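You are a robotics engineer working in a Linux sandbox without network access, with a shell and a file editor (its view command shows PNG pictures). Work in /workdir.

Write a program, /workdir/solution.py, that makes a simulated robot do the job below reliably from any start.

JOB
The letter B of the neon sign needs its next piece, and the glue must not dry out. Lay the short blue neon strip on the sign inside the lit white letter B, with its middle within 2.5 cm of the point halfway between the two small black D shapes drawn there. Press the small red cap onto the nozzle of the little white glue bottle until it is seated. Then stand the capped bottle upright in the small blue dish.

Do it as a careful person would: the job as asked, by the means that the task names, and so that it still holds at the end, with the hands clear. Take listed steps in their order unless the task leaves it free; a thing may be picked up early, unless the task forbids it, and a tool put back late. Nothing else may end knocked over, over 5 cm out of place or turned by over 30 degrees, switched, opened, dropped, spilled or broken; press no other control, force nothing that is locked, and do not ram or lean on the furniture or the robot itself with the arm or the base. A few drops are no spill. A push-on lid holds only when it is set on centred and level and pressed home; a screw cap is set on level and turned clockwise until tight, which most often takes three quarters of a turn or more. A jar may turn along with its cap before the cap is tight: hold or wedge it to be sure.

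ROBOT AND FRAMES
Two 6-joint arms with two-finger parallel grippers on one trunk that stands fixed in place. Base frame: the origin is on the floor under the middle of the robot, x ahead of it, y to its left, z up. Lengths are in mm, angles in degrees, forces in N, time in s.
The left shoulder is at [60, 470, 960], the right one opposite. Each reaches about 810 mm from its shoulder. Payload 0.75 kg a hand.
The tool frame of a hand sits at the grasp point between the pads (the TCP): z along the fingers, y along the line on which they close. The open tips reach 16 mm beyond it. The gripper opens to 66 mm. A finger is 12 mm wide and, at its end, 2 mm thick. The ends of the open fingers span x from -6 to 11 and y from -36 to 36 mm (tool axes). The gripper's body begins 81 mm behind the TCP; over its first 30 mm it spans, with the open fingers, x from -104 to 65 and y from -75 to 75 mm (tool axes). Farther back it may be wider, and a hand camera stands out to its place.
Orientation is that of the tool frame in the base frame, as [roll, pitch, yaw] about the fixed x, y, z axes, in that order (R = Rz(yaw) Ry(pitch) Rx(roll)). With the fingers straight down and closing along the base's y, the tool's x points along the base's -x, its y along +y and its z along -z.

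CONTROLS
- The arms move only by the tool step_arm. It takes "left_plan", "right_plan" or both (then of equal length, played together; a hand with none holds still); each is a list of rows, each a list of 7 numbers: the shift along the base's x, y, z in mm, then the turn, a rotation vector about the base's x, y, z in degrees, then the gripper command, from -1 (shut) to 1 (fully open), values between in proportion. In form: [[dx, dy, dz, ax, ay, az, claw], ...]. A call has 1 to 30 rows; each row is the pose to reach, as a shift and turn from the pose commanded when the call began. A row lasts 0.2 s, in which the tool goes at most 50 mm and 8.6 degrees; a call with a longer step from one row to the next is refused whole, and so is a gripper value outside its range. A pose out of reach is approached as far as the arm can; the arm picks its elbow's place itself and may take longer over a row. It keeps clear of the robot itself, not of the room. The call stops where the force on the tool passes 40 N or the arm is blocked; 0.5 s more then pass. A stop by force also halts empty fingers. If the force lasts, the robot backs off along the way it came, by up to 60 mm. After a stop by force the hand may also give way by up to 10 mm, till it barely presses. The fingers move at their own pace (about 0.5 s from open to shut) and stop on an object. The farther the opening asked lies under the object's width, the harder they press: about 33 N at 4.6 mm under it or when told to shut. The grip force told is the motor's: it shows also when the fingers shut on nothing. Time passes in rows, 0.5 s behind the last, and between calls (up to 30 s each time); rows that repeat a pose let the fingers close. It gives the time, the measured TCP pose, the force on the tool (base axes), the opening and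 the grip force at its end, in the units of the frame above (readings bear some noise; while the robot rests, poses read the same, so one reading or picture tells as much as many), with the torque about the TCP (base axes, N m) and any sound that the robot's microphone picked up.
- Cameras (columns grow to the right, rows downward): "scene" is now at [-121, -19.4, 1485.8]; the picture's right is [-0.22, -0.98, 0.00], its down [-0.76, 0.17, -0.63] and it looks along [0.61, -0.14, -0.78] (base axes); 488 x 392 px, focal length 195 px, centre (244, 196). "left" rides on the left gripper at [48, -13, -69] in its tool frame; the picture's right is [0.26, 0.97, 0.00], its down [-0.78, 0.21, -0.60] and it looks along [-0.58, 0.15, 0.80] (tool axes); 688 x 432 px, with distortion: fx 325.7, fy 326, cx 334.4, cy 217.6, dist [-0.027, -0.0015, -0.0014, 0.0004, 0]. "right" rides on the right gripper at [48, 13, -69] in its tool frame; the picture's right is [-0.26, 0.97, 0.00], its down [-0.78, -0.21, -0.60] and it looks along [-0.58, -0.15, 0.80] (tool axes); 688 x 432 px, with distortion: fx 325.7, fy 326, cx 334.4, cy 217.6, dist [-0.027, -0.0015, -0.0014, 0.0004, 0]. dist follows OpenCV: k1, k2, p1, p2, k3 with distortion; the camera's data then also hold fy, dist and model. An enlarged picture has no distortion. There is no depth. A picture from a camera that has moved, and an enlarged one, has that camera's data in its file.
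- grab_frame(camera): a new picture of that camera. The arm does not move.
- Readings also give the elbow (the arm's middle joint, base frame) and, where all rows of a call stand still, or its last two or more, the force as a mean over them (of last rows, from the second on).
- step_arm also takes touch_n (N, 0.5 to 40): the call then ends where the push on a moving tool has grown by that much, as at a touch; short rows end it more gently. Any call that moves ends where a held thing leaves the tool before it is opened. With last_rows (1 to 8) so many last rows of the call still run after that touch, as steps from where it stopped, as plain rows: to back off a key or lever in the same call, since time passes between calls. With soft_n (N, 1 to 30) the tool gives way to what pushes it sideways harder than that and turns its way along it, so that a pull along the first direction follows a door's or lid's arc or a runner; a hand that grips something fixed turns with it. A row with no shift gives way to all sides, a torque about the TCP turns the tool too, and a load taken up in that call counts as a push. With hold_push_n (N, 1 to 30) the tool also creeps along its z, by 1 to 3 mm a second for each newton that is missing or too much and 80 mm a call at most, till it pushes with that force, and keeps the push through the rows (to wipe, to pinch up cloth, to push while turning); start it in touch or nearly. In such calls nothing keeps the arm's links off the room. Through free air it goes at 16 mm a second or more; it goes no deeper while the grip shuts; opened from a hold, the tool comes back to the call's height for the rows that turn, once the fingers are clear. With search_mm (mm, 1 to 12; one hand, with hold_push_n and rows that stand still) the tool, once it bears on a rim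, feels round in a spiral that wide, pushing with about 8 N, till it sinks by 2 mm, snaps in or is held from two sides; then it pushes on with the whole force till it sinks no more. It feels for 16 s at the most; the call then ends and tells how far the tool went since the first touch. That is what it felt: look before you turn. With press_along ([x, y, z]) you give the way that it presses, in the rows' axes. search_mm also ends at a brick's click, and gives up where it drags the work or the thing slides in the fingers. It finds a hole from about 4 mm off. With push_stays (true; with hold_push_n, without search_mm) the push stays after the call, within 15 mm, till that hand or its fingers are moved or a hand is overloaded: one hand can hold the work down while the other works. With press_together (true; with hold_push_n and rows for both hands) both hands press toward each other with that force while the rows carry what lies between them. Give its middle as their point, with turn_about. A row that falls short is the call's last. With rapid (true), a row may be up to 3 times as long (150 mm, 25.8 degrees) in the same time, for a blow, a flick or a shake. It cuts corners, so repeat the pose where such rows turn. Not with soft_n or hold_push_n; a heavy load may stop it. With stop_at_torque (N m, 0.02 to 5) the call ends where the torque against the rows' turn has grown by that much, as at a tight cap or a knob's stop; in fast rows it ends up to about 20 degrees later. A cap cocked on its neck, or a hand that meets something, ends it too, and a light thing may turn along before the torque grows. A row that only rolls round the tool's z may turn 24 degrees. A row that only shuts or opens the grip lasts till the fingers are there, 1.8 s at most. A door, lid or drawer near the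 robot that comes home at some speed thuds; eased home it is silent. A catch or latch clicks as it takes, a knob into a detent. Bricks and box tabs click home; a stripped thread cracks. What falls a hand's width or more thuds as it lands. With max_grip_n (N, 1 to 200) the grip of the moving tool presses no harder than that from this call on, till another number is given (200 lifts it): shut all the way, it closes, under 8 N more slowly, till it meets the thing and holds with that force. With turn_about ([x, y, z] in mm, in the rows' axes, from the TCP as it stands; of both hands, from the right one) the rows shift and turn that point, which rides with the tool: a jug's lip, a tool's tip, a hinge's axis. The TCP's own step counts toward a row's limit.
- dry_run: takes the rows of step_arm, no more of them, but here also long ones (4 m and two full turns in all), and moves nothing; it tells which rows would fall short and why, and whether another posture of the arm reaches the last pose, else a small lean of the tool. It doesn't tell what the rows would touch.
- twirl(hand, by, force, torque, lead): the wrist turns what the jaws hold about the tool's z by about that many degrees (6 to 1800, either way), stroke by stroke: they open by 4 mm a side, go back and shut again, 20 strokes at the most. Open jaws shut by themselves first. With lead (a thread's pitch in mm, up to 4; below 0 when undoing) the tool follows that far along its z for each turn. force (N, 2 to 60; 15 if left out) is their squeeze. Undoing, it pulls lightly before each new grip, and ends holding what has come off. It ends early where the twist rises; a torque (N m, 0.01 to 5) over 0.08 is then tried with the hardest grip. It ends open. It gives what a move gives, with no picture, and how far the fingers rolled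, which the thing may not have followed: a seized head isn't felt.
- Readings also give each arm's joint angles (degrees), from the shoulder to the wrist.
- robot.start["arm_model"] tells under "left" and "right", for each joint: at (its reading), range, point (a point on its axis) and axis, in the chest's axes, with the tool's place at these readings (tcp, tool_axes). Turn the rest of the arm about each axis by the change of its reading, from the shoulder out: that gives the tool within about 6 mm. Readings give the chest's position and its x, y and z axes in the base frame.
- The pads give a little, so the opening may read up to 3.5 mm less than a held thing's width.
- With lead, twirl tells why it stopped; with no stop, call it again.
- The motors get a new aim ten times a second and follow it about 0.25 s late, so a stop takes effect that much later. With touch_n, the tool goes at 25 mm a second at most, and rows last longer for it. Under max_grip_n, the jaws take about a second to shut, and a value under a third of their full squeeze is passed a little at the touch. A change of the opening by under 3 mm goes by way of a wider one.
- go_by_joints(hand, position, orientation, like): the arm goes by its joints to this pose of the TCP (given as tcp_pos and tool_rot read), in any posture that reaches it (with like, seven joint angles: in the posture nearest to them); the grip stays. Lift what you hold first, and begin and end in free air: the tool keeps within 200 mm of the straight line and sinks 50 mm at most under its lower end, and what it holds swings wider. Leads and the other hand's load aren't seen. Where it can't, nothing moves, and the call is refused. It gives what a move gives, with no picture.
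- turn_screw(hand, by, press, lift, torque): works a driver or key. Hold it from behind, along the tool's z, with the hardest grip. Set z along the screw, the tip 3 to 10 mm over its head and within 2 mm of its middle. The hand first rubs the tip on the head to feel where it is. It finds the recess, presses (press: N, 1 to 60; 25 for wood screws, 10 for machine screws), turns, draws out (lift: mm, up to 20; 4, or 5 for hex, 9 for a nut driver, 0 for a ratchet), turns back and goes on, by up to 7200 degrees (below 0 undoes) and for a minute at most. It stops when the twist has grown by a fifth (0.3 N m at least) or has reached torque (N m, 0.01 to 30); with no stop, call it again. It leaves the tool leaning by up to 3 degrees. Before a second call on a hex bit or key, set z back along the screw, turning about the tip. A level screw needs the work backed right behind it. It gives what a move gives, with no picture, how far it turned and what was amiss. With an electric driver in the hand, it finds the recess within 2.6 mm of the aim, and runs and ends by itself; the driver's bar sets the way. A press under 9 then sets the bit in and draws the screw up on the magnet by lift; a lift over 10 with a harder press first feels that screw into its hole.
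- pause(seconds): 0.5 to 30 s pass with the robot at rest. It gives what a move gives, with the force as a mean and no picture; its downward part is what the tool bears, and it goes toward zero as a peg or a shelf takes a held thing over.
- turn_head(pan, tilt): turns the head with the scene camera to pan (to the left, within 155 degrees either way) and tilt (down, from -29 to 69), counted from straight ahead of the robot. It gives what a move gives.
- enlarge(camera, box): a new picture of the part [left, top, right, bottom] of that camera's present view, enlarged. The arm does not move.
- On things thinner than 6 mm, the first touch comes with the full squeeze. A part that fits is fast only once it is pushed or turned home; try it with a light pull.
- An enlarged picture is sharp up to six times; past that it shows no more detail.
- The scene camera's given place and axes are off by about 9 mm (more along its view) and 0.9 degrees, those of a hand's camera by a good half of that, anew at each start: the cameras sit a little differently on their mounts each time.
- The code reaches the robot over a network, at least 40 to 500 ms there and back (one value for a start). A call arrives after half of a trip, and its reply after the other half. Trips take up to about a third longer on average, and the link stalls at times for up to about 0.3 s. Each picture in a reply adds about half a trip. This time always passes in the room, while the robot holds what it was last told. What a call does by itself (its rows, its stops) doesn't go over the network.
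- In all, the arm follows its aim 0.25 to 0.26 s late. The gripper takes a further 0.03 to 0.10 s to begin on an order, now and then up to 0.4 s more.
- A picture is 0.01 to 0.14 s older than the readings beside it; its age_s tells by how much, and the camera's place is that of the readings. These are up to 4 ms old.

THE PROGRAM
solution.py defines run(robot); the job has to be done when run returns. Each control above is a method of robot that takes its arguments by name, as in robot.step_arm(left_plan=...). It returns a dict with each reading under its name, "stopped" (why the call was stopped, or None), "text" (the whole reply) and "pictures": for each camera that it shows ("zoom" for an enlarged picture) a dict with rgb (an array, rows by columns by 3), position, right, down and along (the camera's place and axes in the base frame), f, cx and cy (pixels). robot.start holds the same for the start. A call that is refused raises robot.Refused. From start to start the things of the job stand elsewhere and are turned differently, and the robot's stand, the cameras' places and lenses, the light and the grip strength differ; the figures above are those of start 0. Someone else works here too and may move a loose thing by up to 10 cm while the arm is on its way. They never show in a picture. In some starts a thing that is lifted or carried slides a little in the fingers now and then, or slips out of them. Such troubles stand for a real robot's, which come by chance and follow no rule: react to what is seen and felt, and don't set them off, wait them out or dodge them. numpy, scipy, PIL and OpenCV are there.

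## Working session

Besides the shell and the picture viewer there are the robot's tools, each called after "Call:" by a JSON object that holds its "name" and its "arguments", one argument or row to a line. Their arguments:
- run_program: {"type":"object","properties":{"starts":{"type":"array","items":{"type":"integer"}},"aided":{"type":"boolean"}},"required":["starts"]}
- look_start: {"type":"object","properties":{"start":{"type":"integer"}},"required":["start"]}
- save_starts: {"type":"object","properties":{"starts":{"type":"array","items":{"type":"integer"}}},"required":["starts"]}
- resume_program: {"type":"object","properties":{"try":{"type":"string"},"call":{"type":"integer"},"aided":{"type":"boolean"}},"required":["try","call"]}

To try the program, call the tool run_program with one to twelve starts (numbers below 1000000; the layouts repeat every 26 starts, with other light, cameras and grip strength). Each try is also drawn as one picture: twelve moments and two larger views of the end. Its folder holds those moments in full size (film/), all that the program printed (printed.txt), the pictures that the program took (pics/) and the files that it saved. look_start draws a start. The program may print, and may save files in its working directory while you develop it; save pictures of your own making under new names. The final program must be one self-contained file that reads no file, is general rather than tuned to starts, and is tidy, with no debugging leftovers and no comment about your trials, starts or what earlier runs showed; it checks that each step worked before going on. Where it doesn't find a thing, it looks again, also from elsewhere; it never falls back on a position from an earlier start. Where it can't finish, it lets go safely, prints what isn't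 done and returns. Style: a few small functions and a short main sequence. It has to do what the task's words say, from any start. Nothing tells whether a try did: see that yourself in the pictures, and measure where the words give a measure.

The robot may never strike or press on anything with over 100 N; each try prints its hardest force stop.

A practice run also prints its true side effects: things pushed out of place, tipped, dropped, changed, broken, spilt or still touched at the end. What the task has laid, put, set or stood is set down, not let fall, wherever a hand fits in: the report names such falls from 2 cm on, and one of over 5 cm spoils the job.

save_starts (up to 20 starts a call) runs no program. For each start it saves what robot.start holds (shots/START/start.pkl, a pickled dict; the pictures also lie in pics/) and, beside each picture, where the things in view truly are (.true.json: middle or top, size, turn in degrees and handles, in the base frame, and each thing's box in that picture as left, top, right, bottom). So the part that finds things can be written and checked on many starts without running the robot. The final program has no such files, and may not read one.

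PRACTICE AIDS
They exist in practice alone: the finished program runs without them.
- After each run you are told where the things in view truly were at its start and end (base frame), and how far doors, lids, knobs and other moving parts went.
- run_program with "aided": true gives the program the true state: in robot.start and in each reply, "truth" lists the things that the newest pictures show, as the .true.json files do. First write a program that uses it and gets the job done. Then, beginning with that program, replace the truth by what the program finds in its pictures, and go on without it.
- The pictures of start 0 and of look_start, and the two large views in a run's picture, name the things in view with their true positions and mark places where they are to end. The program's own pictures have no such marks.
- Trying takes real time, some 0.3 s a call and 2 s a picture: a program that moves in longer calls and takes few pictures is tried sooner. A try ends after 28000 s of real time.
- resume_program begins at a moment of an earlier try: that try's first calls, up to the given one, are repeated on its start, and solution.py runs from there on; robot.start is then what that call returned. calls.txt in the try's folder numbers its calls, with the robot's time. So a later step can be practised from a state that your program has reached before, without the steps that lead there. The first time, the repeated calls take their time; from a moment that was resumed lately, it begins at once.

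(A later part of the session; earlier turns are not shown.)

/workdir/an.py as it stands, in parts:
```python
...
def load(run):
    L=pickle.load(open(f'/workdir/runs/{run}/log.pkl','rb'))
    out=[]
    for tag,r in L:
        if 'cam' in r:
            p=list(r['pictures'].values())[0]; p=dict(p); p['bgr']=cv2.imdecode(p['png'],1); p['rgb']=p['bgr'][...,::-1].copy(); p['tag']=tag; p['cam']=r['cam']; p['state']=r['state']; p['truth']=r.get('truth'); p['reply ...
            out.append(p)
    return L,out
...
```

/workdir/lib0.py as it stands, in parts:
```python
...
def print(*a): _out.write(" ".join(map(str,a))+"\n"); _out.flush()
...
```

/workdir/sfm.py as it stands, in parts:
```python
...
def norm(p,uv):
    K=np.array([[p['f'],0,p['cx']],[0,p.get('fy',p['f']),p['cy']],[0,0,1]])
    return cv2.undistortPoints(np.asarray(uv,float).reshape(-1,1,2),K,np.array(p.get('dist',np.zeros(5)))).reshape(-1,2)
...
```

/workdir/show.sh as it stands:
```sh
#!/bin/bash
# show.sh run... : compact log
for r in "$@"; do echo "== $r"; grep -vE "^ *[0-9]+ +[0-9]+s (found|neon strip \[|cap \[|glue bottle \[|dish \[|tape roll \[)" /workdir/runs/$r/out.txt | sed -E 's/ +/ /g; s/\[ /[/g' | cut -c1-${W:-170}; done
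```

Call:
{"name": "run_program", "arguments": {
  "starts": [37,17,19,23,24,25,31,44,46,48],
  "aided": true
}}

```text
start 37: the program ran to its end; ended at 412 s after 178 calls; force stops 0; side effects: none; picture: runs/020_start37/film.png
truly, at the start (base frame, mm): blue neon piece middle [578.0, 80.0, 860.0], turned 0.0 degrees; neon sign middle [578.0, -326.0, 857.0], turned -90.0 degrees; glue bottle middle [420.0, 130.0, 890.0], turned -90.0 degrees; dish for end caps top [424.0, 220.0, 854.0], turned 8.0 degrees; glue cap middle [380.0, 40.0, 866.0], turned -90.0 degrees; silicone end cap middle [350.0, -293.0, 857.0], turned -120.0 degrees; nearly used up roll of clear tape middle [572.0, 178.0, 873.0], turned -90.0 degrees; yellow bottle top middle [576.0, 198.0, 855.0], turned -90.0 degrees; short jack lead middle [579.0, 266.0, 852.0]; iron cord middle [617.0, 240.0, 888.0]; yellow and black pliers middle [622.0, -71.0, 859.0], turned -67.0 degrees; longer bendable neon piece middle [534.0, -282.0, 860.0], turned -96.0 degrees; power jack with screw terminals middle [612.0, 271.0, 856.0], turned 160.0 degrees; moving handle of the yellow and black pliers middle [637.0, -58.0, 859.0], turned to -0.0 degrees (shut 0.0, open 32.0); tube of solder wire middle [500.0, 470.0, 857.0], turned -4.0 degrees; neon flex end middle [361.0, -426.0, 865.0]
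truly, at the end (base frame, mm): blue neon piece middle [518.0, -12.0, 860.0], turned -18.0 degrees; neon sign middle [578.0, -326.0, 857.0], turned -90.0 degrees; glue bottle middle [423.0, 220.0, 894.0], turned -75.0 degrees; dish for end caps top [424.0, 220.0, 854.0], turned 8.0 degrees; silicone end cap middle [350.0, -293.0, 857.0], turned -120.0 degrees; glue cap middle [423.0, 220.0, 921.0], turned -54.0 degrees; neon flex end middle [361.0, -426.0, 865.0]; segment middle [531.0, -314.0, 860.0], turned to 0.0 degrees (shut -60.0, open 60.0); segment middle [532.0, -304.0, 860.0], turned to 0.0 degrees (shut -60.0, open 60.0); segment middle [533.0, -294.0, 860.0], turned to 0.0 degrees (shut -60.0, open 60.0); longer bendable neon piece middle [534.0, -282.0, 860.0], turned -96.0 degrees; grinding wheel middle [373.0, 645.0, 915.0], turned to 0.0 degrees (shut 0.0, open 360.0); short jack lead middle [579.0, 266.0, 852.0]; nearly used up roll of clear tape middle [572.0, 178.0, 873.0], turned -90.0 degrees; iron cord middle [617.0, 240.0, 888.0]; power jack with screw terminals middle [612.0, 271.0, 856.0], turned 160.0 degrees
truly, parts that move: moving handle of the yellow and black pliers turns from 0 (shut) to 32 (open) degrees: -0 at the start, -0 to -0 on the way, -0 at the end; grinding wheel turns from 0 (shut) to 360 (open) degrees: 0 at the start, 0 to 0 on the way, 0 at the end; segment turns from -60 (shut) to 60 (open) degrees: 0 at the start, 0 to 0 on the way, 0 at the end; segment turns from -60 (shut) to 60 (open) degrees: 0 at the start, 0 to 0 on the way, 0 at the end; moving handle of the orange side pliers turns from 0 (shut) to 32 (open) degrees: 0 at the start, 0 to 0 on the way, 0 at the end; segment turns from -60 (shut) to 60 (open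) degrees: 0 at the start, 0 to 0 on the way, 0 at the end; soldering station switch turns from -12 (shut) to 12 (open) degrees: 12 at the start, 12 to 12 on the way, 12 at the end; temperature dial turns from 0 (shut) to 270 (open) degrees: 180 at the start, 180 to 180 on the way, 180 at the end

start 17: the program ran to its end; ended at 1122 s after 572 calls; force stops 3, the hardest at 44 N; side effects: cap dish was pushed out of place; picture: runs/020_start17/film.png
truly, at the start (base frame, mm): blue neon piece middle [528.0, 30.0, 860.0], turned 0.0 degrees; neon sign middle [528.0, -376.0, 857.0], turned -90.0 degrees; glue bottle middle [370.0, 80.0, 890.0], turned -90.0 degrees; dish for end caps top [384.0, 183.0, 854.0], turned -24.0 degrees; glue cap middle [330.0, -10.0, 866.0], turned -90.0 degrees; nearly used up roll of clear tape middle [522.0, 128.0, 873.0], turned -90.0 degrees; yellow bottle top middle [526.0, 148.0, 855.0], turned -90.0 degrees; iron cord middle [567.0, 190.0, 888.0]; short jack lead middle [529.0, 216.0, 852.0]; power jack with screw terminals middle [562.0, 221.0, 856.0], turned 160.0 degrees; silicone end cap middle [300.0, -343.0, 857.0], turned -120.0 degrees; tube of solder wire middle [450.0, 420.0, 857.0], turned -4.0 degrees; yellow and black pliers middle [572.0, -121.0, 859.0], turned -67.0 degrees; orange side pliers middle [605.0, 272.0, 855.0], turned 11.0 degrees; moving handle of the orange side pliers middle [593.0, 292.0, 855.0], turned to 0.0 degrees (shut 0.0, open 32.0); moving handle of the yellow and black pliers middle [587.0, -108.0, 859.0], turned to -0.0 degrees (shut 0.0, open 32.0)
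truly, at the end (base frame, mm): blue neon piece middle [464.0, -59.0, 860.0], turned -25.0 degrees; neon sign middle [528.0, -377.0, 857.0], turned -90.0 degrees; glue bottle middle [361.0, 110.0, 894.0], turned -75.0 degrees; dish for end caps top [363.0, 109.0, 854.0], turned -30.0 degrees; silicone end cap middle [300.0, -343.0, 857.0], turned -120.0 degrees; neon flex end middle [310.0, -476.0, 865.0]; glue cap middle [361.0, 110.0, 921.0], turned -61.0 degrees; tube of solder wire middle [450.0, 420.0, 857.0], turned -4.0 degrees; segment middle [483.0, -344.0, 860.0], turned to 0.0 degrees (shut -60.0, open 60.0); longer bendable neon piece middle [484.0, -332.0, 860.0], turned -96.0 degrees; segment middle [482.0, -354.0, 860.0], turned to 0.0 degrees (shut -60.0, open 60.0); segment middle [481.0, -365.0, 860.0], turned to 0.0 degrees (shut -60.0, open 60.0); grinding wheel middle [323.0, 595.0, 915.0], turned to 0.0 degrees (shut 0.0, open 360.0); short jack lead middle [529.0, 216.0, 852.0]; nearly used up roll of clear tape middle [522.0, 128.0, 873.0], turned -90.0 degrees; iron cord middle [570.0, 192.0, 888.0]
truly, parts that move: moving handle of the orange side pliers turns from 0 (shut) to 32 (open) degrees: 0 at the start, 0 to 0 on the way, 0 at the end; moving handle of the yellow and black pliers turns from 0 (shut) to 32 (open) degrees: -0 at the start, -0 to -0 on the way, 0 at the end; grinding wheel turns from 0 (shut) to 360 (open) degrees: 0 at the start, 0 to 0 on the way, 0 at the end; soldering station switch turns from -12 (shut) to 12 (open) degrees: 12 at the start, 12 to 12 on the way, 12 at the end; segment turns from -60 (shut) to 60 (open) degrees: 0 at the start, 0 to 0 on the way, 0 at the end; segment turns from -60 (shut) to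 60 (open) degrees: 0 at the start, 0 to 0 on the way, 0 at the end; temperature dial turns from 0 (shut) to 270 (open) degrees: 180 at the start, 180 to 180 on the way, 180 at the end; segment turns from -60 (shut) to 60 (open) degrees: 0 at the start, 0 to 0 on the way, 0 at the end
Not done: stand bottle: the dish does not stay where it was seen

start 19: the program ran to its end; ended at 347 s after 174 calls; force stops 0; side effects: none; picture: runs/020_start19/film.png
truly, at the start (base frame, mm): blue neon piece middle [628.0, -70.0, 860.0], turned 0.0 degrees; neon sign middle [628.0, -476.0, 857.0], turned -90.0 degrees; glue bottle middle [439.0, 9.0, 890.0], turned -35.0 degrees; dish for end caps top [455.0, 106.0, 854.0], turned 88.0 degrees; glue cap middle [430.0, -110.0, 866.0], turned -90.0 degrees; nearly used up roll of clear tape middle [622.0, 28.0, 873.0], turned -90.0 degrees; short jack lead middle [629.0, 116.0, 852.0]; tube of solder wire middle [550.0, 320.0, 857.0], turned -4.0 degrees; iron cord middle [667.0, 90.0, 888.0]
truly, at the end (base frame, mm): blue neon piece middle [567.0, -161.0, 860.0], turned 8.0 degrees; neon sign middle [628.0, -476.0, 857.0], turned -90.0 degrees; glue bottle middle [452.0, 106.0, 894.0], turned -22.0 degrees; dish for end caps top [455.0, 106.0, 854.0], turned 88.0 degrees; silicone end cap middle [400.0, -443.0, 857.0], turned -120.0 degrees; grinding wheel middle [423.0, 495.0, 915.0], turned to 0.0 degrees (shut 0.0, open 360.0); glue cap middle [452.0, 106.0, 921.0], turned -80.0 degrees; neon flex end middle [411.0, -576.0, 865.0]; cap of the black marker middle [588.0, 457.0, 986.0], turned -152.0 degrees; tube of solder wire middle [550.0, 320.0, 857.0], turned -4.0 degrees;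 longer bendable neon piece middle [584.0, -432.0, 860.0], turned -96.0 degrees; segment middle [583.0, -444.0, 860.0], turned to 0.0 degrees (shut -60.0, open 60.0); segment middle [582.0, -454.0, 860.0], turned to 0.0 degrees (shut -60.0, open 60.0); white pen cup top [618.0, 438.0, 854.0], turned -90.0 degrees
truly, parts that move: grinding wheel turns from 0 (shut) to 360 (open) degrees: 0 at the start, 0 to 0 on the way, 0 at the end; moving handle of the orange side pliers turns from 0 (shut) to 32 (open) degrees: 0 at the start, 0 to 0 on the way, 0 at the end; segment turns from -60 (shut) to 60 (open) degrees: 0 at the start, 0 to 0 on the way, 0 at the end; segment turns from -60 (shut) to 60 (open) degrees: 0 at the start, 0 to 0 on the way, 0 at the end; soldering station switch turns from -12 (shut) to 12 (open) degrees: 12 at the start, 12 to 12 on the way, 12 at the end; segment turns from -60 (shut) to 60 (open) degrees: 0 at the start, 0 to 0 on the way, 0 at the end; temperature dial turns from 0 (shut) to 270 (open) degrees: 180 at the start, 180 to 180 on the way, 180 at the end; moving handle of the yellow and black pliers turns from 0 (shut) to 32 (open) degrees: -0 at the start, -0 to -0 on the way, -0 at the end

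start 23: the program ran to its end; ended at 312 s after 158 calls; force stops 0; side effects: none; picture: runs/020_start23/film.png
truly, at the start (base frame, mm): neon sign middle [578.0, -476.0, 857.0], turned -90.0 degrees; glue bottle middle [422.0, 2.0, 890.0], turned 9.0 degrees; dish for end caps top [393.0, 97.0, 854.0], turned -147.0 degrees; neon flex end middle [360.0, -576.0, 865.0]; neon flex coil middle [494.0, -819.0, 888.0], turned -90.0 degrees; glue cap middle [380.0, -110.0, 866.0], turned -90.0 degrees; nearly used up roll of clear tape middle [572.0, 28.0, 873.0], turned -90.0 degrees; short jack lead middle [579.0, 116.0, 852.0]; tube of solder wire middle [500.0, 320.0, 857.0], turned -4.0 degrees; iron cord middle [617.0, 90.0, 888.0]; power jack with screw terminals middle [612.0, 121.0, 856.0], turned 160.0 degrees; battery strip tester middle [440.0, -1080.0, 870.0], turned -90.0 degrees; grinding wheel middle [373.0, 495.0, 915.0], turned to 0.0 degrees (shut 0.0, open 360.0); orange side pliers middle [655.0, 172.0, 855.0], turned 11.0 degrees; moving handle of the orange side pliers middle [643.0, 192.0, 855.0], turned to 0.0 degrees (shut 0.0, open 32.0)
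truly, at the end (base frame, mm): blue neon piece middle [515.0, -156.0, 860.0], turned 18.0 degrees; neon sign middle [578.0, -476.0, 857.0], turned -90.0 degrees; glue bottle middle [391.0, 97.0, 894.0], turned 10.0 degrees; dish for end caps top [393.0, 97.0, 854.0], turned -147.0 degrees; grinding wheel middle [373.0, 495.0, 915.0], turned to 0.0 degrees (shut 0.0, open 360.0); silicone end cap middle [350.0, -443.0, 857.0], turned -120.0 degrees; glue cap middle [391.0, 97.0, 921.0], turned -80.0 degrees; cap of the black marker middle [538.0, 457.0, 986.0], turned -152.0 degrees; tube of solder wire middle [500.0, 320.0, 857.0], turned -4.0 degrees; cap of the white paint marker middle [547.0, 476.0, 1006.0], turned -155.0 degrees; neon flex end middle [360.0, -576.0, 865.0]; cap of the green capped pen middle [589.0, 473.0, 1000.0], turned -169.0 degrees; white pen cup top [568.0, 438.0, 854.0], turned -90.0 degrees; longer bendable neon piece middle [534.0, -432.0, 860.0], turned -96.0 degrees; segment middle [533.0, -444.0, 860.0], turned to 0.0 degrees (shut -60.0, open 60.0); segment middle [532.0, -454.0, 860.0], turned to 0.0 degrees (shut -60.0, open 60.0)
truly, parts that move: grinding wheel turns from 0 (shut) to 360 (open) degrees: 0 at the start, 0 to 0 on the way, 0 at the end; moving handle of the orange side pliers turns from 0 (shut) to 32 (open) degrees: 0 at the start, 0 to 0 on the way, 0 at the end; soldering station switch turns from -12 (shut) to 12 (open) degrees: 12 at the start, 12 to 12 on the way, 12 at the end; temperature dial turns from 0 (shut) to 270 (open) degrees: 180 at the start, 180 to 180 on the way, 180 at the end; moving handle of the yellow and black pliers turns from 0 (shut) to 32 (open) degrees: -0 at the start, -0 to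 -0 on the way, 0 at the end; segment turns from -60 (shut) to 60 (open) degrees: 0 at the start, 0 to 0 on the way, 0 at the end; segment turns from -60 (shut) to 60 (open) degrees: 0 at the start, 0 to 0 on the way, 0 at the end; segment turns from -60 (shut) to 60 (open) degrees: 0 at the start, 0 to 0 on the way, 0 at the end

start 24: the program ran to its end; ended at 395 s after 201 calls; force stops 0; side effects: none; picture: runs/020_start24/film.png
truly, at the start (base frame, mm): blue neon piece middle [578.0, -20.0, 860.0], turned 0.0 degrees; neon sign middle [578.0, -426.0, 857.0], turned -90.0 degrees; glue bottle middle [367.0, 78.0, 890.0], turned 172.0 degrees; dish for end caps top [396.0, 172.0, 854.0], turned 170.0 degrees; glue cap middle [380.0, -60.0, 866.0], turned -90.0 degrees; tube of solder wire middle [500.0, 370.0, 857.0], turned -4.0 degrees; nearly used up roll of clear tape middle [572.0, 78.0, 873.0], turned -90.0 degrees; short jack lead middle [579.0, 166.0, 852.0]; silicone end cap middle [350.0, -393.0, 857.0], turned -120.0 degrees; iron cord middle [617.0, 140.0, 888.0]; power jack with screw terminals middle [612.0, 171.0, 856.0], turned 160.0 degrees; cap of the black marker middle [538.0, 507.0, 986.0], turned -152.0 degrees; grinding wheel middle [373.0, 545.0, 915.0], turned to 0.0 degrees (shut 0.0, open 360.0); cap of the white paint marker middle [547.0, 526.0, 1006.0], turned -155.0 degrees; yellow and black pliers middle [622.0, -171.0, 859.0], turned -67.0 degrees; orange side pliers middle [655.0, 222.0, 855.0], turned 11.0 degrees
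truly, at the end (base frame, mm): blue neon piece middle [518.0, -107.0, 860.0], turned 13.0 degrees; neon sign middle [578.0, -426.0, 857.0], turned -90.0 degrees; glue bottle middle [394.0, 172.0, 894.0], turned -176.0 degrees; dish for end caps top [396.0, 172.0, 854.0], turned 170.0 degrees; glue cap middle [394.0, 172.0, 921.0], turned -66.0 degrees; silicone end cap middle [350.0, -393.0, 857.0], turned -120.0 degrees; grinding wheel middle [373.0, 545.0, 915.0], turned to 0.0 degrees (shut 0.0, open 360.0); neon flex end middle [360.0, -526.0, 865.0]; tube of solder wire middle [500.0, 370.0, 857.0], turned -4.0 degrees; longer bendable neon piece middle [534.0, -382.0, 860.0], turned -96.0 degrees; segment middle [533.0, -394.0, 860.0], turned to 0.0 degrees (shut -60.0, open 60.0); segment middle [532.0, -404.0, 860.0], turned to 0.0 degrees (shut -60.0, open 60.0); segment middle [531.0, -415.0, 860.0], turned to 0.0 degrees (shut -60.0, open 60.0); short jack lead middle [579.0, 166.0, 852.0]
truly, parts that move: grinding wheel turns from 0 (shut) to 360 (open) degrees: 0 at the start, 0 to 0 on the way, 0 at the end; moving handle of the orange side pliers turns from 0 (shut) to 32 (open) degrees: 0 at the start, 0 to 0 on the way, 0 at the end; moving handle of the yellow and black pliers turns from 0 (shut) to 32 (open) degrees: -0 at the start, -0 to -0 on the way, -0 at the end; soldering station switch turns from -12 (shut) to 12 (open) degrees: 12 at the start, 12 to 12 on the way, 12 at the end; temperature dial turns from 0 (shut) to 270 (open) degrees: 180 at the start, 180 to 180 on the way, 180 at the end; segment turns from -60 (shut) to 60 (open) degrees: 0 at the start, 0 to 0 on the way, 0 at the end; segment turns from -60 (shut) to 60 (open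) degrees: 0 at the start, 0 to 0 on the way, 0 at the end; segment turns from -60 (shut) to 60 (open) degrees: 0 at the start, 0 to 0 on the way, 0 at the end

start 25: the program ran to its end; ended at 398 s after 163 calls; force stops 0; side effects: none; picture: runs/020_start25/film.png
truly, at the start (base frame, mm): blue neon piece middle [528.0, 30.0, 860.0], turned 0.0 degrees; neon sign middle [528.0, -376.0, 857.0], turned -90.0 degrees; glue bottle middle [359.0, 99.0, 890.0], turned 3.0 degrees; dish for end caps top [408.0, 182.0, 854.0], turned -151.0 degrees; glue cap middle [330.0, -10.0, 866.0], turned -90.0 degrees; yellow and black pliers middle [572.0, -121.0, 859.0], turned -67.0 degrees; nearly used up roll of clear tape middle [522.0, 128.0, 873.0], turned -90.0 degrees; silicone end cap middle [300.0, -343.0, 857.0], turned -120.0 degrees; yellow bottle top middle [526.0, 148.0, 855.0], turned -90.0 degrees; moving handle of the yellow and black pliers middle [587.0, -108.0, 859.0], turned to -0.0 degrees (shut 0.0, open 32.0); iron cord middle [567.0, 190.0, 888.0]; short jack lead middle [529.0, 216.0, 852.0]; power jack with screw terminals middle [562.0, 221.0, 856.0], turned 160.0 degrees; black side pliers middle [622.0, -193.0, 859.0], turned -93.0 degrees; tube of solder wire middle [450.0, 420.0, 857.0], turned -4.0 degrees; moving handle of the black side pliers middle [640.0, -194.0, 859.0], turned to 0.0 degrees (shut 0.0, open 32.0)
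truly, at the end (base frame, mm): blue neon piece middle [467.0, -63.0, 860.0], turned -26.0 degrees; neon sign middle [528.0, -376.0, 857.0], turned -90.0 degrees; glue bottle middle [406.0, 180.0, 894.0], turned 14.0 degrees; dish for end caps top [408.0, 182.0, 854.0], turned -152.0 degrees; silicone end cap middle [300.0, -343.0, 857.0], turned -120.0 degrees; glue cap middle [406.0, 180.0, 921.0], turned -67.0 degrees; neon flex end middle [311.0, -476.0, 865.0]; tube of solder wire middle [450.0, 420.0, 857.0], turned -4.0 degrees; longer bendable neon piece middle [484.0, -332.0, 860.0], turned -96.0 degrees; segment middle [483.0, -344.0, 860.0], turned to 0.0 degrees (shut -60.0, open 60.0); segment middle [482.0, -354.0, 860.0], turned to 0.0 degrees (shut -60.0, open 60.0); segment middle [481.0, -364.0, 860.0], turned to 0.0 degrees (shut -60.0, open 60.0); grinding wheel middle [323.0, 595.0, 915.0], turned to 0.0 degrees (shut 0.0, open 360.0); short jack lead middle [529.0, 216.0, 852.0]; nearly used up roll of clear tape middle [522.0, 128.0, 873.0], turned -90.0 degrees; white pen cup top [518.0, 538.0, 854.0], turned -90.0 degrees
truly, parts that move: moving handle of the yellow and black pliers turns from 0 (shut) to 32 (open) degrees: -0 at the start, -0 to -0 on the way, -0 at the end; moving handle of the black side pliers turns from 0 (shut) to 32 (open) degrees: 0 at the start, 0 to 0 on the way, 0 at the end; grinding wheel turns from 0 (shut) to 360 (open) degrees: 0 at the start, 0 to 0 on the way, 0 at the end; moving handle of the orange side pliers turns from 0 (shut) to 32 (open) degrees: 0 at the start, 0 to 0 on the way, 0 at the end; soldering station switch turns from -12 (shut) to 12 (open) degrees: 12 at the start, 12 to 12 on the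 way, 12 at the end; temperature dial turns from 0 (shut) to 270 (open) degrees: 180 at the start, 180 to 180 on the way, 180 at the end; segment turns from -60 (shut) to 60 (open) degrees: 0 at the start, 0 to 0 on the way, 0 at the end; segment turns from -60 (shut) to 60 (open) degrees: 0 at the start, 0 to 0 on the way, 0 at the end

start 31: the program ran to its end; ended at 364 s after 179 calls; force stops 0; side effects: none; picture: runs/020_start31/film.png
truly, at the start (base frame, mm): neon sign middle [578.0, -326.0, 857.0], turned -90.0 degrees; glue bottle middle [408.0, 184.0, 890.0], turned -49.0 degrees; dish for end caps top [409.0, 277.0, 854.0], turned -18.0 degrees; neon flex end middle [361.0, -426.0, 865.0]; nearly used up roll of clear tape middle [572.0, 178.0, 873.0], turned -90.0 degrees; short jack lead middle [579.0, 266.0, 852.0]; glue cap middle [380.0, 40.0, 866.0], turned -90.0 degrees; iron cord middle [617.0, 240.0, 888.0]; tube of solder wire middle [500.0, 470.0, 857.0], turned -4.0 degrees; power jack with screw terminals middle [612.0, 271.0, 856.0], turned 160.0 degrees; silicone end cap middle [350.0, -293.0, 857.0], turned -120.0 degrees; orange side pliers middle [655.0, 322.0, 855.0], turned 11.0 degrees; moving handle of the orange side pliers middle [643.0, 342.0, 855.0], turned to 0.0 degrees (shut 0.0, open 32.0); neon flex coil middle [494.0, -669.0, 888.0], turned -90.0 degrees; grinding wheel middle [373.0, 645.0, 915.0], turned to 0.0 degrees (shut 0.0, open 360.0); white pen cup top [568.0, 588.0, 854.0], turned -90.0 degrees
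truly, at the end (base frame, mm): blue neon piece middle [515.0, -13.0, 860.0], turned -22.0 degrees; neon sign middle [578.0, -326.0, 857.0], turned -90.0 degrees; glue bottle middle [409.0, 277.0, 894.0], turned -43.0 degrees; dish for end caps top [409.0, 277.0, 854.0], turned -18.0 degrees; glue cap middle [409.0, 277.0, 921.0], turned -53.0 degrees; silicone end cap middle [350.0, -293.0, 857.0], turned -120.0 degrees; neon flex end middle [361.0, -426.0, 865.0]; segment middle [531.0, -314.0, 860.0], turned to 0.0 degrees (shut -60.0, open 60.0); segment middle [532.0, -304.0, 860.0], turned to 0.0 degrees (shut -60.0, open 60.0); segment middle [533.0, -294.0, 860.0], turned to 0.0 degrees (shut -60.0, open 60.0); longer bendable neon piece middle [534.0, -282.0, 860.0], turned -96.0 degrees; grinding wheel middle [373.0, 645.0, 915.0], turned to 0.0 degrees (shut 0.0, open 360.0); nearly used up roll of clear tape middle [572.0, 178.0, 873.0], turned -90.0 degrees; iron cord middle [617.0, 240.0, 888.0]
truly, parts that move: moving handle of the orange side pliers turns from 0 (shut) to 32 (open) degrees: 0 at the start, 0 to 0 on the way, 0 at the end; grinding wheel turns from 0 (shut) to 360 (open) degrees: 0 at the start, 0 to 0 on the way, 0 at the end; moving handle of the yellow and black pliers turns from 0 (shut) to 32 (open) degrees: -0 at the start, -0 to -0 on the way, -0 at the end; segment turns from -60 (shut) to 60 (open) degrees: 0 at the start, 0 to 0 on the way, 0 at the end; segment turns from -60 (shut) to 60 (open) degrees: 0 at the start, 0 to 0 on the way, 0 at the end; segment turns from -60 (shut) to 60 (open) degrees: 0 at the start, 0 to 0 on the way, 0 at the end; soldering station switch turns from -12 (shut) to 12 (open) degrees: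 12 at the start, 12 to 12 on the way, 12 at the end; temperature dial turns from 0 (shut) to 270 (open) degrees: 180 at the start, 180 to 180 on the way, 180 at the end

start 44: the program ran to its end; ended at 345 s after 158 calls; force stops 0; side effects: none; picture: runs/020_start44/film.png
truly, at the start (base frame, mm): blue neon piece middle [628.0, -70.0, 860.0], turned 0.0 degrees; neon sign middle [628.0, -476.0, 857.0], turned -90.0 degrees; glue bottle middle [470.0, 13.0, 890.0], turned -155.0 degrees; dish for end caps top [457.0, 148.0, 854.0], turned 91.0 degrees; glue cap middle [430.0, -110.0, 866.0], turned -90.0 degrees; nearly used up roll of clear tape middle [622.0, 28.0, 873.0], turned -90.0 degrees; silicone end cap middle [400.0, -443.0, 857.0], turned -120.0 degrees; short jack lead middle [629.0, 116.0, 852.0]; tube of solder wire middle [550.0, 320.0, 857.0], turned -4.0 degrees; iron cord middle [667.0, 90.0, 888.0]; power jack with screw terminals middle [662.0, 121.0, 856.0], turned 160.0 degrees
truly, at the end (base frame, mm): blue neon piece middle [564.0, -161.0, 860.0], turned 9.0 degrees; neon sign middle [628.0, -476.0, 857.0], turned -90.0 degrees; glue bottle middle [455.0, 148.0, 894.0], turned -145.0 degrees; dish for end caps top [457.0, 148.0, 854.0], turned 91.0 degrees; grinding wheel middle [423.0, 495.0, 915.0], turned to 0.0 degrees (shut 0.0, open 360.0); silicone end cap middle [400.0, -443.0, 857.0], turned -120.0 degrees; glue cap middle [455.0, 148.0, 921.0], turned -76.0 degrees; neon flex end middle [411.0, -576.0, 865.0]; tube of solder wire middle [550.0, 320.0, 857.0], turned -4.0 degrees; cap of the black marker middle [588.0, 457.0, 986.0], turned -152.0 degrees; cap of the white paint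 marker middle [597.0, 476.0, 1006.0], turned -155.0 degrees; longer bendable neon piece middle [584.0, -432.0, 860.0], turned -96.0 degrees; segment middle [583.0, -444.0, 860.0], turned to 0.0 degrees (shut -60.0, open 60.0); white pen cup top [618.0, 438.0, 854.0], turned -90.0 degrees
truly, parts that move: grinding wheel turns from 0 (shut) to 360 (open) degrees: 0 at the start, 0 to 0 on the way, 0 at the end; moving handle of the orange side pliers turns from 0 (shut) to 32 (open) degrees: 0 at the start, 0 to 0 on the way, 0 at the end; segment turns from -60 (shut) to 60 (open) degrees: 0 at the start, 0 to 0 on the way, 0 at the end; soldering station switch turns from -12 (shut) to 12 (open) degrees: 12 at the start, 12 to 12 on the way, 12 at the end; temperature dial turns from 0 (shut) to 270 (open) degrees: 180 at the start, 180 to 180 on the way, 180 at the end; moving handle of the yellow and black pliers turns from 0 (shut) to 32 (open) degrees: -0 at the start, -0 to -0 on the way, -0 at the end; segment turns from -60 (shut) to 60 (open) degrees: 0 at the start, 0 to 0 on the way, 0 at the end; segment turns from -60 (shut) to 60 (open) degrees: 0 at the start, 0 to 0 on the way, 0 at the end

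start 46: the program ran to its end; ended at 319 s after 163 calls; force stops 0; side effects: none; picture: runs/020_start46/film.png
truly, at the start (base frame, mm): blue neon piece middle [628.0, -120.0, 860.0], turned 0.0 degrees; neon sign middle [628.0, -526.0, 857.0], turned -90.0 degrees; glue bottle middle [434.0, 58.0, 890.0], turned 5.0 degrees; dish for end caps top [518.0, 26.0, 854.0], turned 76.0 degrees; glue cap middle [430.0, -160.0, 866.0], turned -90.0 degrees; nearly used up roll of clear tape middle [622.0, -22.0, 873.0], turned -90.0 degrees; tube of solder wire middle [550.0, 270.0, 857.0], turned -4.0 degrees; silicone end cap middle [400.0, -493.0, 857.0], turned -120.0 degrees; short jack lead middle [629.0, 66.0, 852.0]; iron cord middle [667.0, 40.0, 888.0]; yellow and black pliers middle [672.0, -271.0, 859.0], turned -67.0 degrees; power jack with screw terminals middle [662.0, 71.0, 856.0], turned 160.0 degrees; grinding wheel middle [423.0, 445.0, 915.0], turned to 0.0 degrees (shut 0.0, open 360.0); moving handle of the yellow and black pliers middle [687.0, -258.0, 859.0], turned to -0.0 degrees (shut 0.0, open 32.0)
truly, at the end (base frame, mm): blue neon piece middle [568.0, -209.0, 860.0], turned 13.0 degrees; neon sign middle [628.0, -526.0, 857.0], turned -90.0 degrees; glue bottle middle [518.0, 26.0, 894.0], turned 24.0 degrees; dish for end caps top [518.0, 26.0, 854.0], turned 76.0 degrees; grinding wheel middle [423.0, 445.0, 915.0], turned to 0.0 degrees (shut 0.0, open 360.0); silicone end cap middle [400.0, -493.0, 857.0], turned -120.0 degrees; cap of the black marker middle [588.0, 407.0, 986.0], turned -152.0 degrees; cap of the white paint marker middle [597.0, 426.0, 1006.0], turned -155.0 degrees; tube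 of solder wire middle [550.0, 270.0, 857.0], turned -4.0 degrees; neon flex end middle [411.0, -626.0, 865.0]; cap of the green capped pen middle [638.0, 423.0, 1000.0], turned -169.0 degrees; white pen cup top [618.0, 388.0, 854.0], turned -90.0 degrees; glue cap middle [518.0, 26.0, 921.0], turned -47.0 degrees
truly, parts that move: grinding wheel turns from 0 (shut) to 360 (open) degrees: 0 at the start, 0 to 0 on the way, 0 at the end; moving handle of the yellow and black pliers turns from 0 (shut) to 32 (open) degrees: -0 at the start, -0 to -0 on the way, -0 at the end; moving handle of the orange side pliers turns from 0 (shut) to 32 (open) degrees: 0 at the start, 0 to 0 on the way, 0 at the end; soldering station switch turns from -12 (shut) to 12 (open) degrees: 12 at the start, 12 to 12 on the way, 12 at the end; moving handle of the black side pliers turns from 0 (shut) to 32 (open) degrees: 0 at the start, 0 to 0 on the way, 0 at the end; temperature dial turns from 0 (shut) to 270 (open) degrees: 180 at the start, 180 to 180 on the way, 180 at the end; moving handle of the long nose pliers turns from 0 (shut) to 32 (open) degrees: 0 at the start, 0 to 0 on the way, 0 at the end

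start 48: the program ran to its end; ended at 330 s after 159 calls; force stops 0; side effects: none; picture: runs/020_start48/film.png
truly, at the start (base frame, mm): blue neon piece middle [628.0, -120.0, 860.0], turned 0.0 degrees; neon sign middle [628.0, -526.0, 857.0], turned -90.0 degrees; glue bottle middle [470.0, -70.0, 890.0], turned -90.0 degrees; dish for end caps top [445.0, 17.0, 854.0], turned -164.0 degrees; glue cap middle [430.0, -160.0, 866.0], turned -90.0 degrees; silicone end cap middle [400.0, -493.0, 857.0], turned -120.0 degrees; nearly used up roll of clear tape middle [622.0, -22.0, 873.0], turned -90.0 degrees; yellow and black pliers middle [672.0, -271.0, 859.0], turned -67.0 degrees; longer bendable neon piece middle [584.0, -482.0, 860.0], turned -96.0 degrees; short jack lead middle [629.0, 66.0, 852.0]; segment middle [583.0, -494.0, 860.0], turned to 0.0 degrees (shut -60.0, open 60.0); tube of solder wire middle [550.0, 270.0, 857.0], turned -4.0 degrees; moving handle of the yellow and black pliers middle [687.0, -258.0, 859.0], turned to -0.0 degrees (shut 0.0, open 32.0); segment middle [582.0, -504.0, 860.0], turned to 0.0 degrees (shut -60.0, open 60.0); iron cord middle [667.0, 40.0, 888.0]; power jack with screw terminals middle [662.0, 71.0, 856.0], turned 160.0 degrees
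truly, at the end (base frame, mm): blue neon piece middle [563.0, -209.0, 860.0], turned 13.0 degrees; neon sign middle [628.0, -526.0, 857.0], turned -90.0 degrees; glue bottle middle [444.0, 18.0, 894.0], turned -84.0 degrees; dish for end caps top [445.0, 17.0, 854.0], turned -164.0 degrees; grinding wheel middle [423.0, 445.0, 915.0], turned to 0.0 degrees (shut 0.0, open 360.0); silicone end cap middle [400.0, -493.0, 857.0], turned -120.0 degrees; cap of the black marker middle [588.0, 407.0, 986.0], turned -152.0 degrees; cap of the white paint marker middle [597.0, 426.0, 1006.0], turned -155.0 degrees; tube of solder wire middle [550.0, 270.0, 857.0], turned -4.0 degrees; glue cap middle [444.0, 18.0, 921.0], turned -84.0 degrees; cap of the green capped pen middle [638.0, 423.0, 1000.0], turned -169.0 degrees; white pen cup top [618.0, 388.0, 854.0], turned -90.0 degrees; neon flex end middle [411.0, -626.0, 865.0]
truly, parts that move: segment turns from -60 (shut) to 60 (open) degrees: 0 at the start, 0 to 0 on the way, 0 at the end; moving handle of the yellow and black pliers turns from 0 (shut) to 32 (open) degrees: -0 at the start, -0 to -0 on the way, -0 at the end; segment turns from -60 (shut) to 60 (open) degrees: 0 at the start, 0 to 0 on the way, 0 at the end; grinding wheel turns from 0 (shut) to 360 (open) degrees: 0 at the start, 0 to 0 on the way, 0 at the end; moving handle of the orange side pliers turns from 0 (shut) to 32 (open) degrees: 0 at the start, 0 to 0 on the way, 0 at the end; segment turns from -60 (shut) to 60 (open) degrees: 0 at the start, 0 to 0 on the way, 0 at the end; segment turns from -60 (shut) to 60 (open) degrees: 0 at the start, 0 to 0 on the way, 0 at the end; moving handle of the black side pliers turns from 0 (shut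) to 32 (open) degrees: 0 at the start, 0 to 0 on the way, 0 at the end
```

```bash
cd /workdir; grep -HE "RESULT|SETBACK|TROUBLE|STOPPED|FORCE|thud|Error" runs/020_start*/out.txt | cut -c6-150
```

```text
020_start17/out.txt:156  318s SETBACK the dish does not stay where it was seen
020_start17/out.txt:206  415s SETBACK the dish does not stay where it was seen
020_start17/out.txt:257  511s SETBACK the dish does not stay where it was seen
020_start17/out.txt:308  608s SETBACK the dish does not stay where it was seen
020_start17/out.txt:359  704s SETBACK the dish does not stay where it was seen
020_start17/out.txt:411  804s SETBACK the dish does not stay where it was seen
020_start17/out.txt:   FORCE 453 [2.9, -2.1, 33.6]
020_start17/out.txt:   STOPPED 454 stopped in row 4 (left hand): the force on the tool passed its limit at 44 N (the readings are from after the 
020_start17/out.txt:   FORCE 455 [2.0, -0.9, 34.1]
020_start17/out.txt:455  888s SETBACK the glue bottle is stopped above its place
020_start17/out.txt:   STOPPED 457 stopped in row 3 (left hand): the force on the tool passed its limit at 40 N (the readings are from after the 
020_start17/out.txt:   FORCE 458 [12.9, -5.1, 31.6]
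020_start17/out.txt:   STOPPED 459 stopped in row 5 (left hand): the force on the tool passed its limit at 40 N (the readings are from after the 
020_start17/out.txt:   FORCE 460 [11.8, -5.5, 31.8]
020_start17/out.txt:483  950s SETBACK the dish does not stay where it was seen
020_start17/out.txt:526 1031s SETBACK the dish does not stay where it was seen
020_start17/out.txt:RESULT strip [ 1. -6.  3.] tilt 0 cap [ 0.  0. 27.] bottle [-2.  1. 40.]
020_start19/out.txt:RESULT strip [ 4. -8.  3.] tilt 0 cap [ 0.  0. 27.] bottle [-3.  0. 40.]
020_start23/out.txt:RESULT strip [ 2. -3.  3.] tilt 0 cap [ 0.  0. 27.] bottle [-2.  0. 40.]
020_start24/out.txt:RESULT strip [ 5. -4.  3.] tilt 0 cap [ 0.  0. 27.] bottle [-2.  0. 40.]
020_start25/out.txt:RESULT strip [  4. -10.   3.] tilt 0 cap [ 0.  0. 27.] bottle [-2. -2. 40.]
020_start31/out.txt: 94  197s SETBACK the fingers missed the cap
020_start31/out.txt:RESULT strip [  2. -10.   3.] tilt 0 cap [ 0.  0. 27.] bottle [ 0.  0. 40.]
020_start37/out.txt:RESULT strip [ 5. -9.  3.] tilt 0 cap [ 0.  0. 27.] bottle [-1.  0. 40.]
020_start44/out.txt:RESULT strip [ 1. -8.  3.] tilt 0 cap [ 0.  0. 27.] bottle [-2.  0. 40.]
020_start46/out.txt:RESULT strip [ 5. -6.  3.] tilt 0 cap [ 0.  0. 27.] bottle [ 0.  0. 40.]
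020_start48/out.txt:RESULT strip [ 0. -6.  3.] tilt 0 cap [ 0.  0. 27.] bottle [-1.  1. 40.]
```

```bash
cd /workdir; W=160 ./show.sh 020_start17 | sed -n '30,75p'; echo; W=160 ./show.sh 020_start31 | sed -n '14,36p'
```

```text
106 222s press [-1.56 0.42 -0.86 0.16 0.03 0.16] [-1.7, 3.2, 4.2] 
 SOUND 107 heard snap
107 223s press [-1.87 0.42 -2.46 0.27 0.24 -0.25] [-1.4, 1.7, 6.9] snap
115 237s measure cap left [368.75 85.48 899.2 ] shift [-0.08 -0.24 1.33 0. 0. 1.6 ] [0.89 0.87] vs true [0.8 4.5 -1.5] tilt 0/0
115 237s cap miss [-2.01 0.28 -1.11] snap
115 237s bottle miss [-27.89 99.67 0.41]
115 237s move glue bottle left cost 0.0 pitch 0.0 0.0 slack 95.64 156.33 [51. 33. 76. 0. 71. -4.] [41. 21. 95. 0. 64. 1.]
115 237s move glue bottle left cost 0.0 pitch 0.0 0.0 slack 95.64 156.33 [51. 33. 76. 0. 71. -4.] [41. 21. 95. 0. 64. 1.]
120 250s measure dish left [383.01 188.63 851.21] shift [-0.66 0.73 1.82 0. 0. 0.76] [0.86 0.89] vs true [-1. 5.6 1.2] tilt None/0
124 260s measure glue bottle left [368.72 85.71 848.87] shift [-0.03 0.23 -0.93 0. 0. 0.62] [0.79 0.78] vs true [0.7 4.7 -1.1] tilt 0/0
124 260s move glue bottle left cost 0.0 pitch 0.0 0.0 slack 96.05 156.75 [51. 33. 77. 0. 71. -3.] [41. 21. 95. 0. 64. 1.]
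127 266s confirm glue bottle shift [0.02 -0.02 -0.01] 0.81 0.81 vs true [0.7 4.7 -1.1] tilt 0/0
130 272s down [-0.07 1.04 -3.74 -0.2 0.05 0.4 ]
131 273s eased [0.25 1.14 -3.82 -0.09 -0.12 0.4 ]
132 275s gripped [0.23 0.53 -4.24 -0.31 -0.15 0.39] 30.0 14.8
135 280s confirm dish shift [-0.09 -0.05 -0.27] 0.32 0.47 vs true [-1.1 5.6 0.9] tilt None/0
140 289s measure dish left [383.26 188.87 851.11] shift [0.25 0.24 -0.1 0. 0. -0. ] [0.76 0.89] vs true [-0.7 5.9 1.1] tilt None/0
143 294s confirm dish shift [0.21 -0.06 -0.49] 0.29 0.46 vs true [-0.5 5.8 0.6] tilt None/0
148 304s measure dish left [383.16 188.8 851.11] shift [-0.1 -0.07 0.01 0. 0. 0.06] [0.76 0.89] vs true [-0.8 5.8 1.1] tilt None/0
151 309s confirm dish shift [0.14 -0.14 -0.21] 0.29 0.46 vs true [-0.7 5.7 0.9] tilt None/0
156 318s measure dish left [383.44 188.93 851.1 ] shift [0.28 0.12 -0.01 0. 0. 0.18] [0.76 0.89] vs true [-0.6 5.9 1.1] tilt None/0
156 318s SETBACK the dish does not stay where it was seen
164 333s bottle miss [-27.13 100.71 -2.34]
164 333s move glue bottle left cost 0.0 pitch 0.0 0.0 slack 95.72 156.65 [51. 33. 76. 0. 71. -3.] [41. 21. 95. 0. 64. 1.]
164 333s move glue bottle left cost 0.0 pitch 0.0 0.0 slack 95.72 156.65 [51. 33. 76. 0. 71. -3.] [41. 21. 95. 0. 64. 1.]
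170 346s measure dish left [382.87 188.74 850.82] shift [-0.57 -0.18 -0.28 0. 0. -0.53] [0.85 0.89] vs true [-1.1 5.7 0.8] tilt None/0
174 357s measure glue bottle left [368.48 87.21 849.29] shift [-0.71 1.6 0.52 0. 0. 4.31] [0.78 0.79] vs true [0.5 5.2 -0.7] tilt 0/0
174 357s move glue bottle left cost 0.0 pitch 0.0 0.0 slack 97.23 157.03 [51. 32. 77. 0. 71. 1.] [41. 21. 96. 0. 64. 1.]
177 362s confirm glue bottle shift [0.04 0.14 -0.2 ] 0.81 0.81 vs true [0.5 5.3 -0.9] tilt 0/0
180 369s down [-0.74 -0.14 -1.62 0.01 -0.26 0.1 ]
181 370s eased [-1.23 0.77 -1.39 0.31 -0.15 0.11]
182 372s gripped [-1.22 0.77 -0.99 0.39 -0.09 0.11] 29.8 14.7
185 377s confirm dish shift [0.2 -0.07 -0.4 ] 0.33 0.49 vs true [-0.9 5.7 0.4] tilt None/0
190 386s measure dish left [383.23 188.84 851.07] shift [0.36 0.1 0.24 0. 0. 0.16] [0.76 0.89] vs true [-0.8 5.8 1.1] tilt None/0
193 391s confirm dish shift [0.37 -0.22 -0.55] 0.27 0.45 vs true [-0.4 5.6 0.5] tilt None/0
198 400s measure dish left [382.89 188.83 851.06] shift [-0.35 -0.02 -0.01 0. 0. 0.1 ] [0.76 0.89] vs true [-1.1 5.8 1.1] tilt None/0
201 405s confirm dish shift [0.28 -0.04 -0.41] 0.26 0.45 vs true [-0.8 5.8 0.7] tilt None/0
206 415s measure dish left [383.21 188.92 851.06] shift [0.32 0.09 0. 0. 0. -0.06] [0.75 0.89] vs true [-0.8 5.9 1.1] tilt None/0
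206 415s SETBACK the dish does not stay where it was seen
214 430s bottle miss [-27.82 99.97 0.17]
214 430s move glue bottle left cost 0.0 pitch 0.0 0.0 slack 95.42 156.83 [51. 33. 76. 0. 71. 1.] [41. 21. 96. 0. 64. 1.]
214 430s move glue bottle left cost 0.0 pitch 0.0 0.0 slack 95.42 156.83 [51. 33. 76. 0. 71. 1.] [41. 21. 96. 0. 64. 1.]
220 442s measure dish left [382.94 188.77 850.86] shift [-0.27 -0.14 -0.2 0. 0. 0.02] [0.87 0.89] vs true [-1.1 5.8 0.9] tilt None/0
225 454s measure glue bottle left [369.25 87.48 849.03] shift [-0.05 1.39 -2.2 0. 0. 1.69] [0.78 0.8 ] vs true [1.2 5.5 -1. ] tilt 0/0
225 454s move glue bottle left cost 0.0 pitch 0.0 0.0 slack 97.03 156.99 [51. 32. 77. 0. 71. 2.] [41. 21. 96. 0. 64. 1.]
228 459s confirm glue bottle shift [-0.07 -0.05 -0.24] 0.81 0.82 vs true [1.2 5.4 -1.2] tilt 0/0

 65 141s set [1.05 -1.42 2.86 -0.67 -0.77 0.13]
 68 145s strip miss [1.29 -1.62 0.96]
 73 156s measure neon strip left [523.49 -12.05 855.71] shift [1.32 -0.81 0.75 0. 0. 2.92] [0.48 0.7 ] vs true [8.5 0.9 1.7] tilt 0/0
 73 156s strip miss [2.61 -2.43 1.71]
 73 156s move cap left cost 0.04 pitch 6.0 6.0 slack 71.88 140.06 [53. 40. 68. 1. 67. -5.] [39. 20. 91. -0. 63. 4.]
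 73 156s move cap left cost 0.04 pitch 6.0 6.0 slack 71.88 140.06 [53. 40. 68. 1. 67. -5.] [39. 20. 91. -0. 63. 4.]
 78 169s measure glue bottle left [415.38 183.48 850.49] shift [0.39 -0.08 0.92 0. 0. 1.24] [0.62 0.55] vs true [7.4 -0.5 0.5] tilt 0/0
 83 181s measure cap left [387.13 39.55 849.2 ] shift [0.4 0.34 0.11 0. 0. 1.27] [0.89 0.88] vs true [7.1 -0.4 -0.5] tilt 0/0
 83 181s move cap left cost 0.05 pitch 6.0 6.0 slack 71.91 139.39 [53. 40. 68. 0. 67. -4.] [39. 20. 91. -1. 64. 5.]
 86 186s confirm cap shift [-0.2 0.03 -0.05] 0.84 0.87 vs true [6.9 -0.4 -0.5] tilt 0/0
 91 193s down [-0.36 -2.84 1.07 -0.58 -0.26 -0.39]
 92 194s eased [0.14 -4.22 4.26 -0.72 -0.25 -0.26]
 93 196s gripped [-0.1 -5.23 4.86 -0.95 -0.29 -0.28] 0.0 22.1
 94 197s SETBACK the fingers missed the cap
 94 197s move cap left cost 0.05 pitch 6.0 6.0 slack 72.06 139.39 [53. 40. 68. 0. 67. -4.] [39. 20. 91. -1. 64. 5.]
 94 197s move cap left cost 0.05 pitch 6.0 6.0 slack 72.06 139.39 [53. 40. 68. 0. 67. -4.] [39. 20. 91. -1. 64. 5.]
 99 209s measure glue bottle left [415.51 183.74 850.58] shift [0.13 0.26 0.1 0. 0. 2.29] [0.62 0.62] vs true [7.5 -0.3 0.6] tilt 0/0
104 221s measure cap left [383.31 48.35 849.34] shift [-3.62 8.78 0.19 0. 0. -1.15] [0.89 0.89] vs true [6.3 -0.6 -0.4] tilt 0/0
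104 221s move cap left cost 0.02 pitch 3.0 3.0 slack 69.88 128.69 [52. 40. 67. 0. 70. -5.] [39. 22. 87. 0. 68. -3.]
107 227s confirm cap shift [-0.05 0.01 -0.09] 0.87 0.87 vs true [6.3 -0.6 -0.4] tilt 0/0
110 232s down [-0.43 0.4 0.6 0. 0. -0.56]
111 233s eased [-0.69 0.32 2.58 0.18 0.11 -0.72]
112 235s gripped [-0.62 -0.86 4.05 -0.09 0.16 -0.72] 19.1 22.0
```

```bash
cd /workdir && cat > tl.py <<'EOF'
"""timeline of true moves of things in a run"""
import pickle,sys,numpy as np
for run in sys.argv[1:]:
    D=pickle.load(open(f'/workdir/runs/{run}/log.pkl','rb')); last={}
    print('==',run)
    for n,(name,kw,r) in enumerate(D['log']):
        for t in r.get('truth',[]):
            if t['name'] in ('blue neon piece','glue cap','glue bottle','dish for end caps','nearly used up roll of clear tape'):
                c=np.array(t.get('centre') or t['top']); 
                if t['name'] in last and np.linalg.norm(c-last[t['name']])>6:
                    tcp=[r.get(s+'_tcp_pos') for s in ('left','right')]
                    near=min((np.linalg.norm(np.array(p)-c) for p in tcp if p),default=-1)
                    if near>45 or 'dish' in t['name'] or 'tape' in t['name']: print(n,name,t['name'][:10],last[t['name']],'->',c,'tilt',t.get('tilt'),'tcp dist',round(near))
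                    last[t['name']]=c
                last.setdefault(t['name'],c)
EOF
python3 tl.py 020_start17 020_start31
```

```text
== 020_start17
442 step_arm dish for e [384. 183. 854.] -> [391. 234. 854.] tilt None tcp dist 83
456 step_arm dish for e [391. 234. 854.] -> [380. 120. 854.] tilt None tcp dist 69
458 step_arm dish for e [380. 120. 854.] -> [378. 113. 854.] tilt None tcp dist 69
463 step_arm dish for e [378. 113. 854.] -> [365. 110. 854.] tilt None tcp dist 68
== 020_start31
```

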